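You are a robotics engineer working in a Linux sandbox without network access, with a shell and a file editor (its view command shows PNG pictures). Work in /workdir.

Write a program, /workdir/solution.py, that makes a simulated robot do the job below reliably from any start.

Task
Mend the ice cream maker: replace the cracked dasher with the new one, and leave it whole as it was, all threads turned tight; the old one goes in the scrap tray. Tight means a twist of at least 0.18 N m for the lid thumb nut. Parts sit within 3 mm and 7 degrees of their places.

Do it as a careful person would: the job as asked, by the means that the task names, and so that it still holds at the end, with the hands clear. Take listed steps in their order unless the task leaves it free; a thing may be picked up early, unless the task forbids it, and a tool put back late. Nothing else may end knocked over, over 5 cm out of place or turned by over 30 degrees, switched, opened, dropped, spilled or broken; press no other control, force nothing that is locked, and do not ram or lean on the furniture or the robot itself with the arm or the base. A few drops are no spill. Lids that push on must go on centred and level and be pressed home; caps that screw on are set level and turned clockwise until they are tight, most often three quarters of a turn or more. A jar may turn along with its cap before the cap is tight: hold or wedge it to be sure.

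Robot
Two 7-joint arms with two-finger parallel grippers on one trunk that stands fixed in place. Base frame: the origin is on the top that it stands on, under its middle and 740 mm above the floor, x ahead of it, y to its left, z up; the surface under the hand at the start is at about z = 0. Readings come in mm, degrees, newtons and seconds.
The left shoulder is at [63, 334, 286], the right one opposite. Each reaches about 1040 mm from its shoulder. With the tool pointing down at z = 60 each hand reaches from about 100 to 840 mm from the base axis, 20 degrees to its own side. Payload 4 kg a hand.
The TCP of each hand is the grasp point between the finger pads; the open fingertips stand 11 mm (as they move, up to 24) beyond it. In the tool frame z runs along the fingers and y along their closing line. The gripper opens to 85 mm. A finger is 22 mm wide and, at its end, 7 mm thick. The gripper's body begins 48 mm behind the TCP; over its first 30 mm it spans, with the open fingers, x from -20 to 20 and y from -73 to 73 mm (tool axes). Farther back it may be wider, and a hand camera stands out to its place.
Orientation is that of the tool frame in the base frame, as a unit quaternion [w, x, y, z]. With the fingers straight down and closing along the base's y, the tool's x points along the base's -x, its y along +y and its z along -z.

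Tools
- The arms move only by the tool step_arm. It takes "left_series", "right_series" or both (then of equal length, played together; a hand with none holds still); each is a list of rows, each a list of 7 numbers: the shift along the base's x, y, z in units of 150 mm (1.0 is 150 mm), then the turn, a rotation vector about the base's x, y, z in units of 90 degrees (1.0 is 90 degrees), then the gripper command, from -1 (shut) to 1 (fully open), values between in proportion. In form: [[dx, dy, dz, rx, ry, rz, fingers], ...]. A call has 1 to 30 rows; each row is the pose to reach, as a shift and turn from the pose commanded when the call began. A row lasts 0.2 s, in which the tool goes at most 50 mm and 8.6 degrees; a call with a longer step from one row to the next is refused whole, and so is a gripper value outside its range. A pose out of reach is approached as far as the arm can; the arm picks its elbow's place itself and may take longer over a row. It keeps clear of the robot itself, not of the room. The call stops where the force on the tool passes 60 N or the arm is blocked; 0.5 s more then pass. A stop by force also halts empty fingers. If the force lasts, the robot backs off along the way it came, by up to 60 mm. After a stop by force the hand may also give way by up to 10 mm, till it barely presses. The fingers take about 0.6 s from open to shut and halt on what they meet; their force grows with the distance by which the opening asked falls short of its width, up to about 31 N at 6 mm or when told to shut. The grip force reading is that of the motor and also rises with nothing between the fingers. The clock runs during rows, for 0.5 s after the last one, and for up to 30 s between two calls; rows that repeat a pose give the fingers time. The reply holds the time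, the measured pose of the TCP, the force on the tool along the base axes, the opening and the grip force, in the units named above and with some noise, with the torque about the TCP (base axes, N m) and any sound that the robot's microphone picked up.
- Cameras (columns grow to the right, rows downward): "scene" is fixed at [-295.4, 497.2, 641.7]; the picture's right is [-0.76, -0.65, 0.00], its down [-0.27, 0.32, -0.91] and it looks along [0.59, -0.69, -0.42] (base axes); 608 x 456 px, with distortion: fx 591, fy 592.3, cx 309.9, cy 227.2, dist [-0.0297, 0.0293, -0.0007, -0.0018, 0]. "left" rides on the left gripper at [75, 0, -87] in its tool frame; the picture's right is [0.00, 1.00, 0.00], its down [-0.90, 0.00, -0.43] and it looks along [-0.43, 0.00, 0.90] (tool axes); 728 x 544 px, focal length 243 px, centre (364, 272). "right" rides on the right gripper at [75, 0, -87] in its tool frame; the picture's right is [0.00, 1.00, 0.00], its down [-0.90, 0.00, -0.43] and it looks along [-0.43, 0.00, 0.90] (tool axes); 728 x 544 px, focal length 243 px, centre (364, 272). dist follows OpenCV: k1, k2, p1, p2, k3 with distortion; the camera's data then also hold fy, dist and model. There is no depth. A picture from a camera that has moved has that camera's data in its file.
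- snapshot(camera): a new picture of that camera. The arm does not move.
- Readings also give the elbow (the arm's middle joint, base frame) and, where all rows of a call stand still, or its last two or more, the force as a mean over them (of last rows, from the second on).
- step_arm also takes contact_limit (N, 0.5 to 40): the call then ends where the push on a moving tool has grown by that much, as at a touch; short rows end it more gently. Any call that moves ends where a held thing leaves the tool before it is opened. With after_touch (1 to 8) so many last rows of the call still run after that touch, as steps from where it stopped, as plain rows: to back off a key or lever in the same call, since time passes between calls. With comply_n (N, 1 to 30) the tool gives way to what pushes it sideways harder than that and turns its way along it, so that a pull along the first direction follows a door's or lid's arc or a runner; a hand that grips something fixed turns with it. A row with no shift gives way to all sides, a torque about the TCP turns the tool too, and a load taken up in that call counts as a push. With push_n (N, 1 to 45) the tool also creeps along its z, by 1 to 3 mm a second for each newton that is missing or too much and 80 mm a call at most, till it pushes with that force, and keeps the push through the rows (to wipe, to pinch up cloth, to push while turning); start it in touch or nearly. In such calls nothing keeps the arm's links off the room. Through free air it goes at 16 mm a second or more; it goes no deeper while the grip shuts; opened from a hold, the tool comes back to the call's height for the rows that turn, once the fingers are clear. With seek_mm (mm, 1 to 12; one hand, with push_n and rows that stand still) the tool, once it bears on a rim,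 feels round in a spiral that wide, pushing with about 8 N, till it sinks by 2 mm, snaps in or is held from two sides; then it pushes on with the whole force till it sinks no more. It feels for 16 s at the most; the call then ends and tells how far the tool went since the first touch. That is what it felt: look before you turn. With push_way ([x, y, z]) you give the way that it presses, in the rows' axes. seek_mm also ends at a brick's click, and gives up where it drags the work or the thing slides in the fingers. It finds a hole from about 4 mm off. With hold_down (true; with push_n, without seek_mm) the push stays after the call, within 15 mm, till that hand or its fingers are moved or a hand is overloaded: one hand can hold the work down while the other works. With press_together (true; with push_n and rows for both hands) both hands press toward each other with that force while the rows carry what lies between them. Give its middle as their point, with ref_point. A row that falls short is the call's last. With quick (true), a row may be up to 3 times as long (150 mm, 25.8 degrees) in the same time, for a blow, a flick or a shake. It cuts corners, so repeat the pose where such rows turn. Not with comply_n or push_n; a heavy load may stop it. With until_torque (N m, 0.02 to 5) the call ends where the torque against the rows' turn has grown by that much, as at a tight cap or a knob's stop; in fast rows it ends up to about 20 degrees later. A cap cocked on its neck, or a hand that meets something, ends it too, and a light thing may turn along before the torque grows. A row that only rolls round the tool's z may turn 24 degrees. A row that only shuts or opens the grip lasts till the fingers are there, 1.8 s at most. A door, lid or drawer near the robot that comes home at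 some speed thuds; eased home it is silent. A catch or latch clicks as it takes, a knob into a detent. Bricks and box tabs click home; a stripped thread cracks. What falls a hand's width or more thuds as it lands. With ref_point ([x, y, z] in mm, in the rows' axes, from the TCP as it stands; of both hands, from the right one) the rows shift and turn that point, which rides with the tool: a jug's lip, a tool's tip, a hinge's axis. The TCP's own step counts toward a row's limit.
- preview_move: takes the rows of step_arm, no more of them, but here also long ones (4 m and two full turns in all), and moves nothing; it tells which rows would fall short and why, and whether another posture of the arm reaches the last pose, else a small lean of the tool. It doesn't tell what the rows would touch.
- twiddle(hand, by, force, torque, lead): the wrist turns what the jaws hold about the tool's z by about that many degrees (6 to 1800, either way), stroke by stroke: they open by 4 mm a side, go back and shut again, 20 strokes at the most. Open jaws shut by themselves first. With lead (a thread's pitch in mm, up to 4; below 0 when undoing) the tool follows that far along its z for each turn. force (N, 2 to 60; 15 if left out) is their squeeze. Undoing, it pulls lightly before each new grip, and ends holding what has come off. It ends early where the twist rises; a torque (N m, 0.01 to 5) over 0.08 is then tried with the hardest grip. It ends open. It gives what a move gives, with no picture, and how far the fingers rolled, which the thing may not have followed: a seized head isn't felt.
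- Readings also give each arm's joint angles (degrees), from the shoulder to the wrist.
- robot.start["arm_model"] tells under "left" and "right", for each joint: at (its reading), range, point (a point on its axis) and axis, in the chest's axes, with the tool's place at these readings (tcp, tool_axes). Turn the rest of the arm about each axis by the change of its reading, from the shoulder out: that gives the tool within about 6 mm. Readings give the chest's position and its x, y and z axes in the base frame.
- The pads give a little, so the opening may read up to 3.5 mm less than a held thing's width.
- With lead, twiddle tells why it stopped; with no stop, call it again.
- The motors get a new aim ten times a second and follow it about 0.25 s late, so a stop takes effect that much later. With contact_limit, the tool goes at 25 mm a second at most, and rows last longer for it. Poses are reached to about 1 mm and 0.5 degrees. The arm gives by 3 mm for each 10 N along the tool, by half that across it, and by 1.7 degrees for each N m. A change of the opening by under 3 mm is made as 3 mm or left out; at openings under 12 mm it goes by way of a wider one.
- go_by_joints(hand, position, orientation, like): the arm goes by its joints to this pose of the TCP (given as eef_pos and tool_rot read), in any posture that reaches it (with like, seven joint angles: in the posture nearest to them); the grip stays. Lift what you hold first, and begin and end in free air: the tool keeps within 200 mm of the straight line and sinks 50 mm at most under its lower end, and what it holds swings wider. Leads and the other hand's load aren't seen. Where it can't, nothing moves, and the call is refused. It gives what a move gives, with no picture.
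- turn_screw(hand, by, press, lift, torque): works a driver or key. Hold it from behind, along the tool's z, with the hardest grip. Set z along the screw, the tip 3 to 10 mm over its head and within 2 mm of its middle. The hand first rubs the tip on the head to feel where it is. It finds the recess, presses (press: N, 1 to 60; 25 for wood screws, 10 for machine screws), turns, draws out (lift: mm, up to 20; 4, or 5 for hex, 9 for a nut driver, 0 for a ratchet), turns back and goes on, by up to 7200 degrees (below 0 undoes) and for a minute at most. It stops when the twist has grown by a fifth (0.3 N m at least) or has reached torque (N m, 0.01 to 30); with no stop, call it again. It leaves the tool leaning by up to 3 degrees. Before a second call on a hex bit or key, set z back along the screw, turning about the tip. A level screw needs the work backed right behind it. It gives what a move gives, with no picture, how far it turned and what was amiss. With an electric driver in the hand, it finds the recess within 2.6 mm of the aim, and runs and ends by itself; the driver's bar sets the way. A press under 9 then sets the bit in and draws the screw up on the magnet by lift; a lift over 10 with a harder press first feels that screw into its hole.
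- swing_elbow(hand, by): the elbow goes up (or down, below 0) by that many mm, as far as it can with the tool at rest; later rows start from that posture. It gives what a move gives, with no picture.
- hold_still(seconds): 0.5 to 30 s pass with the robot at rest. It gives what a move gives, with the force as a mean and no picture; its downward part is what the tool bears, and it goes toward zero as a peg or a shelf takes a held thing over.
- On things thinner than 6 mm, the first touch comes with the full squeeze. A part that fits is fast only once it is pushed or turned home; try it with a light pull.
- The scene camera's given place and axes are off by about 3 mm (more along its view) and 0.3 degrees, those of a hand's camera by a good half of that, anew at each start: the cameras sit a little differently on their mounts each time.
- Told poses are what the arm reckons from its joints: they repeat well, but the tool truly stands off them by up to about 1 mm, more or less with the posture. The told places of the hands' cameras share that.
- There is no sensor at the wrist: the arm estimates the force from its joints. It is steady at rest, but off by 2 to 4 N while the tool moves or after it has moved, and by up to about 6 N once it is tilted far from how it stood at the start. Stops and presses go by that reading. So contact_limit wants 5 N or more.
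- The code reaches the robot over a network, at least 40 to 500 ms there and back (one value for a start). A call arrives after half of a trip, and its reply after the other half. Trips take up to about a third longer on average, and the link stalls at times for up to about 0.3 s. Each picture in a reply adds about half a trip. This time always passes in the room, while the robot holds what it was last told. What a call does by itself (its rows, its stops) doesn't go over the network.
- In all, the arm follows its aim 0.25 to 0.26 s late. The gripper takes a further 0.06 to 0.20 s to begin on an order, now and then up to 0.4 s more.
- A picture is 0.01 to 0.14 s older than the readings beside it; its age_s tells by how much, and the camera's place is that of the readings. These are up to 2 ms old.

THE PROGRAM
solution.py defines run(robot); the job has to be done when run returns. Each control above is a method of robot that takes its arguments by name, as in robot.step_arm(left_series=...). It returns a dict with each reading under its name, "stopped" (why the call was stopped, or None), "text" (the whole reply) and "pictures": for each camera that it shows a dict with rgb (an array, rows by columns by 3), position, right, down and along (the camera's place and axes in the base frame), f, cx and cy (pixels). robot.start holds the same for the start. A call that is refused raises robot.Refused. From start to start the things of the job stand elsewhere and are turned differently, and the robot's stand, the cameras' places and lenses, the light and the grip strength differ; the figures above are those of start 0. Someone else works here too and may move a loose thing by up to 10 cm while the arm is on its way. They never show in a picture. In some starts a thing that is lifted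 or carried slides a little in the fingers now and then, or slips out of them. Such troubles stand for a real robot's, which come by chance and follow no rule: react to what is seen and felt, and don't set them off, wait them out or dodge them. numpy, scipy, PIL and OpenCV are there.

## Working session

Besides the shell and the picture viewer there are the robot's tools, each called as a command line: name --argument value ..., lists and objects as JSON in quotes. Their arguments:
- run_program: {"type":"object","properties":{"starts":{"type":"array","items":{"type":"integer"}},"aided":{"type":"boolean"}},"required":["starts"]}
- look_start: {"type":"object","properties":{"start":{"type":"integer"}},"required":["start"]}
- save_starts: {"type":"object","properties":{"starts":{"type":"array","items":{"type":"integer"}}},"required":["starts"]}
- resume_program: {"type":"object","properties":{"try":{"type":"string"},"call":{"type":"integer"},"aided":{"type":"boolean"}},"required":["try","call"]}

Start 0 reads:
clock: 0.0
left_eef_pos: [459.6, -19.6, 387.8]
left_tool_rot: [0.0, 0.0, 1.0, 0.0]
left_wrist_force: [-0.1, 0.1, 0.0]
left_torque: [-0.01, -0.01, -0.01]
left_finger_gap: 85.1
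left_grasp_force: 0.1
left_joint angles: [36.2, 32.3, -11.1, 48.1, 6.0, 100.0, 135.4]
left_elbow: [243.9, 202.2, 641.8]
right_eef_pos: [419.7, -465.8, 390.8]
right_tool_rot: [0.001, 0.001, 1.0, 0.0]
right_wrist_force: [-0.1, 0.2, 0.1]
right_torque: [-0.02, -0.02, -0.01]
right_finger_gap: 85.1
right_grasp_force: 0.0
right_joint angles: [24.5, 13.0, 59.3, 81.9, -11.2, 91.2, -146.2]
right_elbow: [155.1, -296.0, 695.2]
chest position: [-0.2, 0.1, 285.8]
chest axes: [[1.0, 0.0, 0.0], [0.0, 1.0, 0.0], [0.0, 0.0, 1.0]]
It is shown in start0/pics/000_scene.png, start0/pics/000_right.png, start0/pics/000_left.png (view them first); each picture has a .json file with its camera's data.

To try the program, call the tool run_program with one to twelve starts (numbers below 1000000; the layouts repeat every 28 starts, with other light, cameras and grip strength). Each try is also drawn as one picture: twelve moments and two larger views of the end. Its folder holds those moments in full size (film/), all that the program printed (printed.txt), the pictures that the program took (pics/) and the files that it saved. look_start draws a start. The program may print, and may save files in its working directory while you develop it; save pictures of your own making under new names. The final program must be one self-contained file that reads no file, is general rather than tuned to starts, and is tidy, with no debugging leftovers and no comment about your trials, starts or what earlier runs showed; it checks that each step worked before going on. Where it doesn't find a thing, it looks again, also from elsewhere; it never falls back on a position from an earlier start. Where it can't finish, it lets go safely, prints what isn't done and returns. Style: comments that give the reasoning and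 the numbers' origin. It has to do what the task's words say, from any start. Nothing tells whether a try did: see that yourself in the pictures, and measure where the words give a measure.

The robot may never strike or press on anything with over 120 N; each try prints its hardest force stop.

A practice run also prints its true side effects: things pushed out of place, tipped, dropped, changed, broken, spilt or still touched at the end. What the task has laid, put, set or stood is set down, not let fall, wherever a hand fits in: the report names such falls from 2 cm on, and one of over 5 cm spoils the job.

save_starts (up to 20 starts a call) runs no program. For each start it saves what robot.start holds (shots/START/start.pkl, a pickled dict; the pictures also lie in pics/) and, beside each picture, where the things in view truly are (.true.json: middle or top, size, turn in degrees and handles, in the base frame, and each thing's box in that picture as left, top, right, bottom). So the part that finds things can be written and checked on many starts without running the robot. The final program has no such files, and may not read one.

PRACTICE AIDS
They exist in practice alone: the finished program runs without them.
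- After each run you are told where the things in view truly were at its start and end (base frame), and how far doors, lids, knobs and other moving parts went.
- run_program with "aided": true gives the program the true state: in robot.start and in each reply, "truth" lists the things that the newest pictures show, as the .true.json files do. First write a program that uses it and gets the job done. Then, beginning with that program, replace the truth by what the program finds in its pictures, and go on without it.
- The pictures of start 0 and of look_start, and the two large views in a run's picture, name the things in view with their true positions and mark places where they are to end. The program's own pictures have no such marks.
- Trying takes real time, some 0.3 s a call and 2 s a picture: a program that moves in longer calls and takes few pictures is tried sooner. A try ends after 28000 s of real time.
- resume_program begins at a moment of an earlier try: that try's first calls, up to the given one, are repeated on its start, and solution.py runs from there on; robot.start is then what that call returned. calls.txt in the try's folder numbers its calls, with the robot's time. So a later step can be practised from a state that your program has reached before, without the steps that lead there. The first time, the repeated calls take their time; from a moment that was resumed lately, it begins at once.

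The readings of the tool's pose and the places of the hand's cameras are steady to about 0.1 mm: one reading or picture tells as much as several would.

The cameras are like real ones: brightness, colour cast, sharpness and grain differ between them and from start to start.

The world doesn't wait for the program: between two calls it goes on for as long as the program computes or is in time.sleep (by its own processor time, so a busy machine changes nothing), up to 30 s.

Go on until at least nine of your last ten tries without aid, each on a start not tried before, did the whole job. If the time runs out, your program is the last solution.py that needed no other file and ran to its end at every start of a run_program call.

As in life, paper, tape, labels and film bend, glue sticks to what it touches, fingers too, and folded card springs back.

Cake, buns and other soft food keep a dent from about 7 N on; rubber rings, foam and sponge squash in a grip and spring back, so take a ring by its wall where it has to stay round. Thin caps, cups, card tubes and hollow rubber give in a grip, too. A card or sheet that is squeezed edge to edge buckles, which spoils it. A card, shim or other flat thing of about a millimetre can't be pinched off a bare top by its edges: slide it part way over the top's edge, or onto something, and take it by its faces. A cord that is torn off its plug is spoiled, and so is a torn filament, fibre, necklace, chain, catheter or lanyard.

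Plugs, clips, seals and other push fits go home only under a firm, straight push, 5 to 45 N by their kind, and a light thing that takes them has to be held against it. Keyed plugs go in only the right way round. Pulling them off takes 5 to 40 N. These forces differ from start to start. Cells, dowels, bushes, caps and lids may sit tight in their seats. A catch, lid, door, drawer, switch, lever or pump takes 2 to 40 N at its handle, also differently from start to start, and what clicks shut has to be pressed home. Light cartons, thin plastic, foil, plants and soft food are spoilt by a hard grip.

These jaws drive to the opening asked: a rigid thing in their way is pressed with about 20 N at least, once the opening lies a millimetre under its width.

```bash
cd /workdir; ls -laR . | head -50; for f in start0/pics/*.json; do echo $f; cat $f; echo; done; nproc; free -g
```

```text
.:
total 16
drwxr-xr-x  4 agent agent 4096 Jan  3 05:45 .
drwxr-xr-x 22 root  root  4096 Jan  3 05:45 ..
drwxr-xr-x  2 agent agent 4096 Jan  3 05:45 pics
drwxr-xr-x  3 agent agent 4096 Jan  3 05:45 start0

./pics:
total 8
drwxr-xr-x 2 agent agent 4096 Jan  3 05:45 .
drwxr-xr-x 4 agent agent 4096 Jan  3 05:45 ..

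./start0:
total 12
drwxr-xr-x 3 agent agent 4096 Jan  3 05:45 .
drwxr-xr-x 4 agent agent 4096 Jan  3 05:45 ..
drwxr-xr-x 2 agent agent 4096 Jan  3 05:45 pics

./start0/pics:
total 1532
drwxr-xr-x 2 agent agent   4096 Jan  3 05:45 .
drwxr-xr-x 3 agent agent   4096 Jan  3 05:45 ..
-rw-r--r-- 1 agent agent    190 Jan  1  1970 000_left.json
-rw-r--r-- 1 agent agent 593066 Jan  1  1970 000_left.png
-rw-r--r-- 1 agent agent    192 Jan  1  1970 000_right.json
-rw-r--r-- 1 agent agent 536253 Jan  1  1970 000_right.png
-rw-r--r-- 1 agent agent    277 Jan  1  1970 000_scene.json
-rw-r--r-- 1 agent agent 413992 Jan  1  1970 000_scene.png
start0/pics/000_left.json
{"position": [384.2, -19.5, 474.8], "right": [-0.0012, 1.0, -0.0007], "down": [0.9028, 0.0013, 0.43], "along": [0.43, -0.0002, -0.9028], "f": 242.7, "cx": 364.0, "cy": 272.0, "age_s": 0.035}
start0/pics/000_right.json
{"position": [345.6, -466.0, 477.9], "right": [0.0005, 1.0, -0.0014], "down": [0.902, 0.0002, 0.4317], "along": [0.4317, -0.0015, -0.902], "f": 242.7, "cx": 364.0, "cy": 272.0, "age_s": 0.034}
start0/pics/000_scene.json
{"position": [-295.4, 497.2, 641.7], "right": [-0.7625, -0.6469, 0.0], "down": [-0.2685, 0.3165, -0.9098], "along": [0.5886, -0.6938, -0.4151], "f": 591.0, "cx": 309.9, "cy": 227.2, "fy": 592.3, "dist": [-0.0297, 0.0293, -0.0007, -0.0018, 0], "model": "radial", "age_s": 0.077}
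2
               total        used        free      shared  buff/cache   available
Mem:               3           0           3           0           0           3
Swap:              0           0           0
```

View /workdir/start0/pics/000_scene.png

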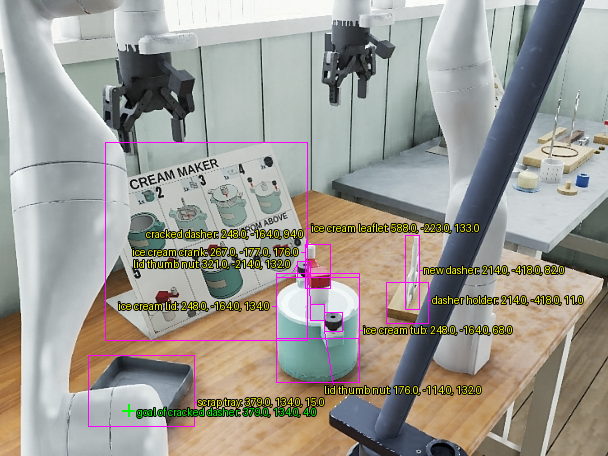

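View /workdir/start0/pics/000_right.png

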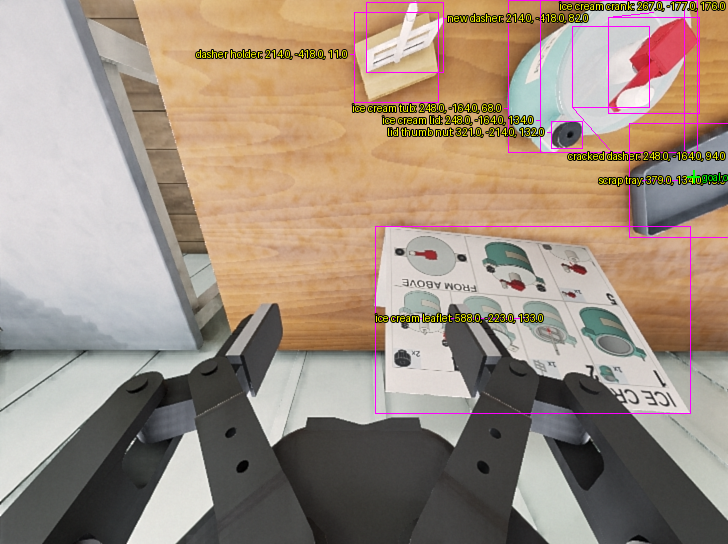

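View /workdir/start0/pics/000_left.png

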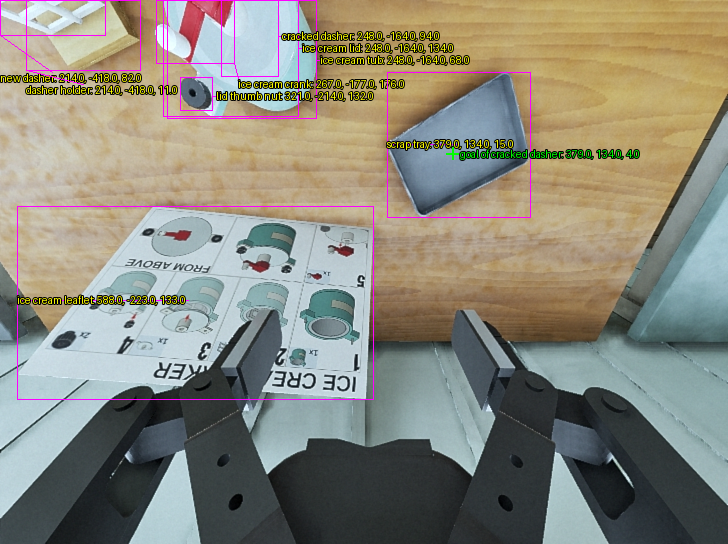

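save_starts --starts '[0,1,2,3,4,5,6,7,8,9,10,11,12,13,14,15,16,17,18,19]'

```text
shots/0: start.pkl, pics/000_scene.true.json, pics/000_right.true.json, pics/000_left.true.json
shots/1: start.pkl, pics/000_scene.true.json, pics/000_right.true.json, pics/000_left.true.json
shots/2: start.pkl, pics/000_scene.true.json, pics/000_right.true.json, pics/000_left.true.json
shots/3: start.pkl, pics/000_scene.true.json, pics/000_right.true.json, pics/000_left.true.json
shots/4: start.pkl, pics/000_scene.true.json, pics/000_right.true.json, pics/000_left.true.json
shots/5: start.pkl, pics/000_scene.true.json, pics/000_right.true.json, pics/000_left.true.json
shots/6: start.pkl, pics/000_scene.true.json, pics/000_right.true.json, pics/000_left.true.json
shots/7: start.pkl, pics/000_scene.true.json, pics/000_right.true.json, pics/000_left.true.json
shots/8: start.pkl, pics/000_scene.true.json, pics/000_right.true.json, pics/000_left.true.json
shots/9: start.pkl, pics/000_scene.true.json, pics/000_right.true.json, pics/000_left.true.json
shots/10: start.pkl, pics/000_scene.true.json, pics/000_right.true.json, pics/000_left.true.json
shots/11: start.pkl, pics/000_scene.true.json, pics/000_right.true.json, pics/000_left.true.json
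shots/12: start.pkl, pics/000_scene.true.json, pics/000_right.true.json, pics/000_left.true.json
shots/13: start.pkl, pics/000_scene.true.json, pics/000_right.true.json, pics/000_left.true.json
shots/14: start.pkl, pics/000_scene.true.json, pics/000_right.true.json, pics/000_left.true.json
shots/15: start.pkl, pics/000_scene.true.json, pics/000_right.true.json, pics/000_left.true.json
shots/16: start.pkl, pics/000_scene.true.json, pics/000_right.true.json, pics/000_left.true.json
shots/17: start.pkl, pics/000_scene.true.json, pics/000_right.true.json, pics/000_left.true.json
shots/18: start.pkl, pics/000_scene.true.json, pics/000_right.true.json, pics/000_left.true.json
shots/19: start.pkl, pics/000_scene.true.json, pics/000_right.true.json, pics/000_left.true.json
```

save_starts --starts '[20,21,22,23,24,25,26,27]'

```text
shots/20: start.pkl, pics/000_scene.true.json, pics/000_right.true.json, pics/000_left.true.json
shots/21: start.pkl, pics/000_scene.true.json, pics/000_right.true.json, pics/000_left.true.json
shots/22: start.pkl, pics/000_scene.true.json, pics/000_right.true.json, pics/000_left.true.json
shots/23: start.pkl, pics/000_scene.true.json, pics/000_right.true.json, pics/000_left.true.json
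shots/24: start.pkl, pics/000_scene.true.json, pics/000_right.true.json, pics/000_left.true.json
shots/25: start.pkl, pics/000_scene.true.json, pics/000_right.true.json, pics/000_left.true.json
shots/26: start.pkl, pics/000_scene.true.json, pics/000_right.true.json, pics/000_left.true.json
shots/27: start.pkl, pics/000_scene.true.json, pics/000_right.true.json, pics/000_left.true.json
```

```bash
cd /workdir; cat shots/0/pics/000_scene.true.json; echo; python3 -c "
import pickle
d=pickle.load(open('shots/0/start.pkl','rb'))
for k,v in d.items():
    if k=='pictures':
        for c,p in v.items(): print(c,{a:(b if a!='rgb' else b.shape) for a,b in p.items()})
    else: print(k,repr(v))
"; python3 -c "
import cv2,scipy,numpy,sys;print(cv2.__version__,scipy.__version__,numpy.__version__,sys.version)"; pip list 2>/dev/null; which gcc g++
```

```text
{"time_s": 0.0, "things": [{"name": "ice cream tub", "centre": [248.0, -164.0, 68.0], "size": [204.0, 140.0, 135.0], "yaw": -35.0, "tilt": 0, "foot_top_z": [0.0, 135.0], "box": [276, 277, 359, 382]}, {"name": "new dasher", "centre": [214.0, -418.0, 82.0], "size": [96.0, 10.0, 152.0], "yaw": -71.0, "tilt": 0, "foot_top_z": [6.0, 158.0], "box": [405, 235, 419, 309]}, {"name": "ice cream lid", "centre": [248.0, -164.0, 134.0], "size": [204.0, 140.0, 38.0], "yaw": -35.0, "tilt": 0, "foot_top_z": [115.0, 153.0], "box": [276, 273, 359, 338]}, {"name": "ice cream crank", "centre": [267.0, -177.0, 176.0], "size": [77.0, 32.0, 46.0], "yaw": -35.0, "tilt": 1, "foot_top_z": [153.0, 199.0], "box": [305, 244, 330, 288]}, {"name": "lid thumb nut", "centre": [176.0, -114.0, 132.0], "size": [28.0, 28.0, 21.0], "yaw": -35.0, "tilt": 0, "foot_top_z": [121.0, 142.0], "box": [324, 312, 342, 331]}, {"name": "lid thumb nut", "centre": [321.0, -214.0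, 132.0], "size": [28.0, 28.0, 21.0], "yaw": -35.0, "tilt": 0, "foot_top_z": [121.0, 142.0], "box": [297, 261, 310, 277]}, {"name": "cracked dasher", "centre": [248.0, -164.0, 94.0], "size": [96.0, 10.0, 152.0], "yaw": -35.0, "tilt": 0, "foot_top_z": [18.0, 170.0], "box": [310, 304, 324, 320]}, {"name": "scrap", "top": [379.0, 134.0, 4.0], "size": [194.0, 134.0], "yaw": -61.0}, {"name": "ice cream leaflet", "centre": [588.0, -223.0, 133.0], "size": [420.0, 193.0, 265.0], "yaw": -96.0, "tilt": 0, "foot_top_z": [0.0, 265.0], "box": [105, 142, 307, 340]}, {"name": "scrap tray", "centre": [379.0, 134.0, 15.0], "size": [200.0, 140.0, 30.0], "yaw": -61.0, "tilt": 0, "foot_top_z": [0.0, 30.0], "box": [88, 355, 194, 426]}, {"name": "dasher holder", "centre": [214.0, -418.0, 11.0], "size": [110.0, 70.0, 21.0], "yaw": -71.0, "tilt": 0, "foot_top_z": [0.0, 21.0], "box": [386, 282, 428, 323]}]}
stopped None
text 'clock: 0.0\nleft_eef_pos: [459.6, -19.6, 387.8]\nleft_tool_rot: [0.0, 0.0, 1.0, 0.0]\nleft_wrist_force: [-0.1, 0.1, 0.0]\nleft_torque: [-0.01, -0.01, -0.01]\nleft_finger_gap: 85.1\nleft_grasp_force: 0.1\nleft_joint angles: [36.2, 32.3, -11.1, 48.1, 6.0, 100.0, 135.4]\nleft_elbow: [243.9, 202.2, 641.8]\nright_eef_pos: [419.7, -465.8, 390.8]\nright_tool_rot: [0.001, 0.001, 1.0, 0.0]\nright_wrist_force: [-0.1, 0.2, 0.1]\nright_torque: [-0.02, -0.02, -0.01]\nright_finger_gap: 85.1\nright_grasp_force: 0.0\nright_joint angles: [24.5, 13.0, 59.3, 81.9, -11.2, 91.2, -146.2]\nright_elbow: [155.1, -296.0, 695.2]\nchest position: [-0.2, 0.1, 285.8]\nchest axes: [[1.0, 0.0, 0.0], [0.0, 1.0, 0.0], [0.0, 0.0, 1.0]]'
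clock 0.0
left_eef_pos [459.6, -19.6, 387.8]
left_tool_rot [0.0, 0.0, 1.0, 0.0]
left_wrist_force [-0.1, 0.1, 0.0]
left_torque [-0.01, -0.01, -0.01]
left_finger_gap 85.1
left_grasp_force 0.1
left_joint angles [36.2, 32.3, -11.1, 48.1, 6.0, 100.0, 135.4]
left_elbow [243.9, 202.2, 641.8]
right_eef_pos [419.7, -465.8, 390.8]
right_tool_rot [0.001, 0.001, 1.0, 0.0]
right_wrist_force [-0.1, 0.2, 0.1]
right_torque [-0.02, -0.02, -0.01]
right_finger_gap 85.1
right_grasp_force 0.0
right_joint angles [24.5, 13.0, 59.3, 81.9, -11.2, 91.2, -146.2]
right_elbow [155.1, -296.0, 695.2]
chest position [-0.2, 0.1, 285.8]
chest axes [[1.0, 0.0, 0.0], [0.0, 1.0, 0.0], [0.0, 0.0, 1.0]]
scene {'position': array([-295.4,  497.2,  641.7]), 'right': array([-0.7625, -0.6469,  0.    ]), 'down': array([-0.2685,  0.3165, -0.9098]), 'along': array([ 0.5886, -0.6938, -0.4151]), 'f': 591.0, 'cx': 309.9, 'cy': 227.2, 'fy': 592.3, 'dist': array([-0.0297,  0.0293, -0.0007, -0.0018,  0.    ]), 'model': 'radial', 'age_s': 0.077, 'rgb': (456, 608, 3)}
right {'position': array([ 345.6, -466. ,  477.9]), 'right': array([ 5.0e-04,  1.0e+00, -1.4e-03]), 'down': array([9.020e-01, 2.000e-04, 4.317e-01]), 'along': array([ 0.4317, -0.0015, -0.902 ]), 'f': 242.7, 'cx': 364.0, 'cy': 272.0, 'age_s': 0.034, 'rgb': (544, 728, 3)}
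left {'position': array([384.2, -19.5, 474.8]), 'right': array([-1.2e-03,  1.0e+00, -7.0e-04]), 'down': array([0.9028, 0.0013, 0.43  ]), 'along': array([ 4.300e-01, -2.000e-04, -9.028e-01]), 'f': 242.7, 'cx': 364.0, 'cy': 272.0, 'age_s': 0.035, 'rgb': (544, 728, 3)}
arm_model {'left': {'at': [36.22, 32.3, -11.08, 48.13, 5.99, 100.03, 135.38], 'range': [[-175.0, 175.0], [-126.0, 126.0], [-175.0, 175.0], [2.0, 145.0], [-175.0, 175.0], [-117.0, 117.0], [-175.0, 175.0]], 'point': [[60.0, 330.0, -128.3], [63.2, 334.3, 0.0], [157.6, 273.1, 177.9], [243.8, 202.2, 356.4], [385.5, 53.7, 393.2], [459.7, -19.6, 411.6], [459.5, -19.6, 244.2]], 'axis': [[0.0, 0.0, -1.0], [0.5908, 0.8068, 0.0], [0.4311, -0.3157, 0.8453], [0.7109, 0.6958, -0.1027], [0.7016, -0.6911, 0.1737], [0.7018, 0.7124, 0.0001], [-0.0003, 0.0004, -1.0]], 'slides': [False, False, False, False, False, False, False], 'tcp': [459.5, -19.6, 102.1], 'tool_axes': [[-1.0, -0.0009, 0.0003], [-0.0009, 1.0, 0.0004], [-0.0003, 0.0004, -1.0]]}, 'right': {'at': [24.46, 13.04, 59.26, 81.95, -11.21, 91.19, -146.17], 'range': [[-175.0, 175.0], [-126.0, 126.0], [-175.0, 175.0], [2.0, 145.0], [-175.0, 175.0], [-117.0, 117.0], [-175.0, 175.0]], 'point': [[60.0, -330.0, -128.3], [62.2, -334.9, 0.0], [108.1, -321.0, 205.0], [154.8, -296.2, 408.7], [331.3, -407.2, 412.1], [419.3, -466.1, 414.5], [419.6, -466.1, 247.0]], 'axis': [[0.0, 0.0, 1.0], [-0.414, 0.9103, 0.0], [-0.2054, -0.0934, -0.9742], [0.5506, 0.812, -0.1939], [-0.8299, 0.5574, -0.0223], [0.5576, 0.8301, 0.0004], [-0.0015, 0.0005, 1.0]], 'slides': [False, False, False, False, False, False, False], 'tcp': [419.8, -466.1, 105.0], 'tool_axes': [[-1.0, 0.001, -0.0015], [0.001, 1.0, -0.0005], [0.0015, -0.0005, -1.0]]}}
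4.12.0 1.16.1 2.3.5 3.13.15 (main, Aug  5 2026, 12:25:43) [GCC 15.3.0]which: no gcc in (/usr/local/sbin:/usr/local/bin:/usr/sbin:/usr/bin:/sbin:/bin)
which: no g++ in (/usr/local/sbin:/usr/local/bin:/usr/sbin:/usr/bin:/sbin:/bin)
```

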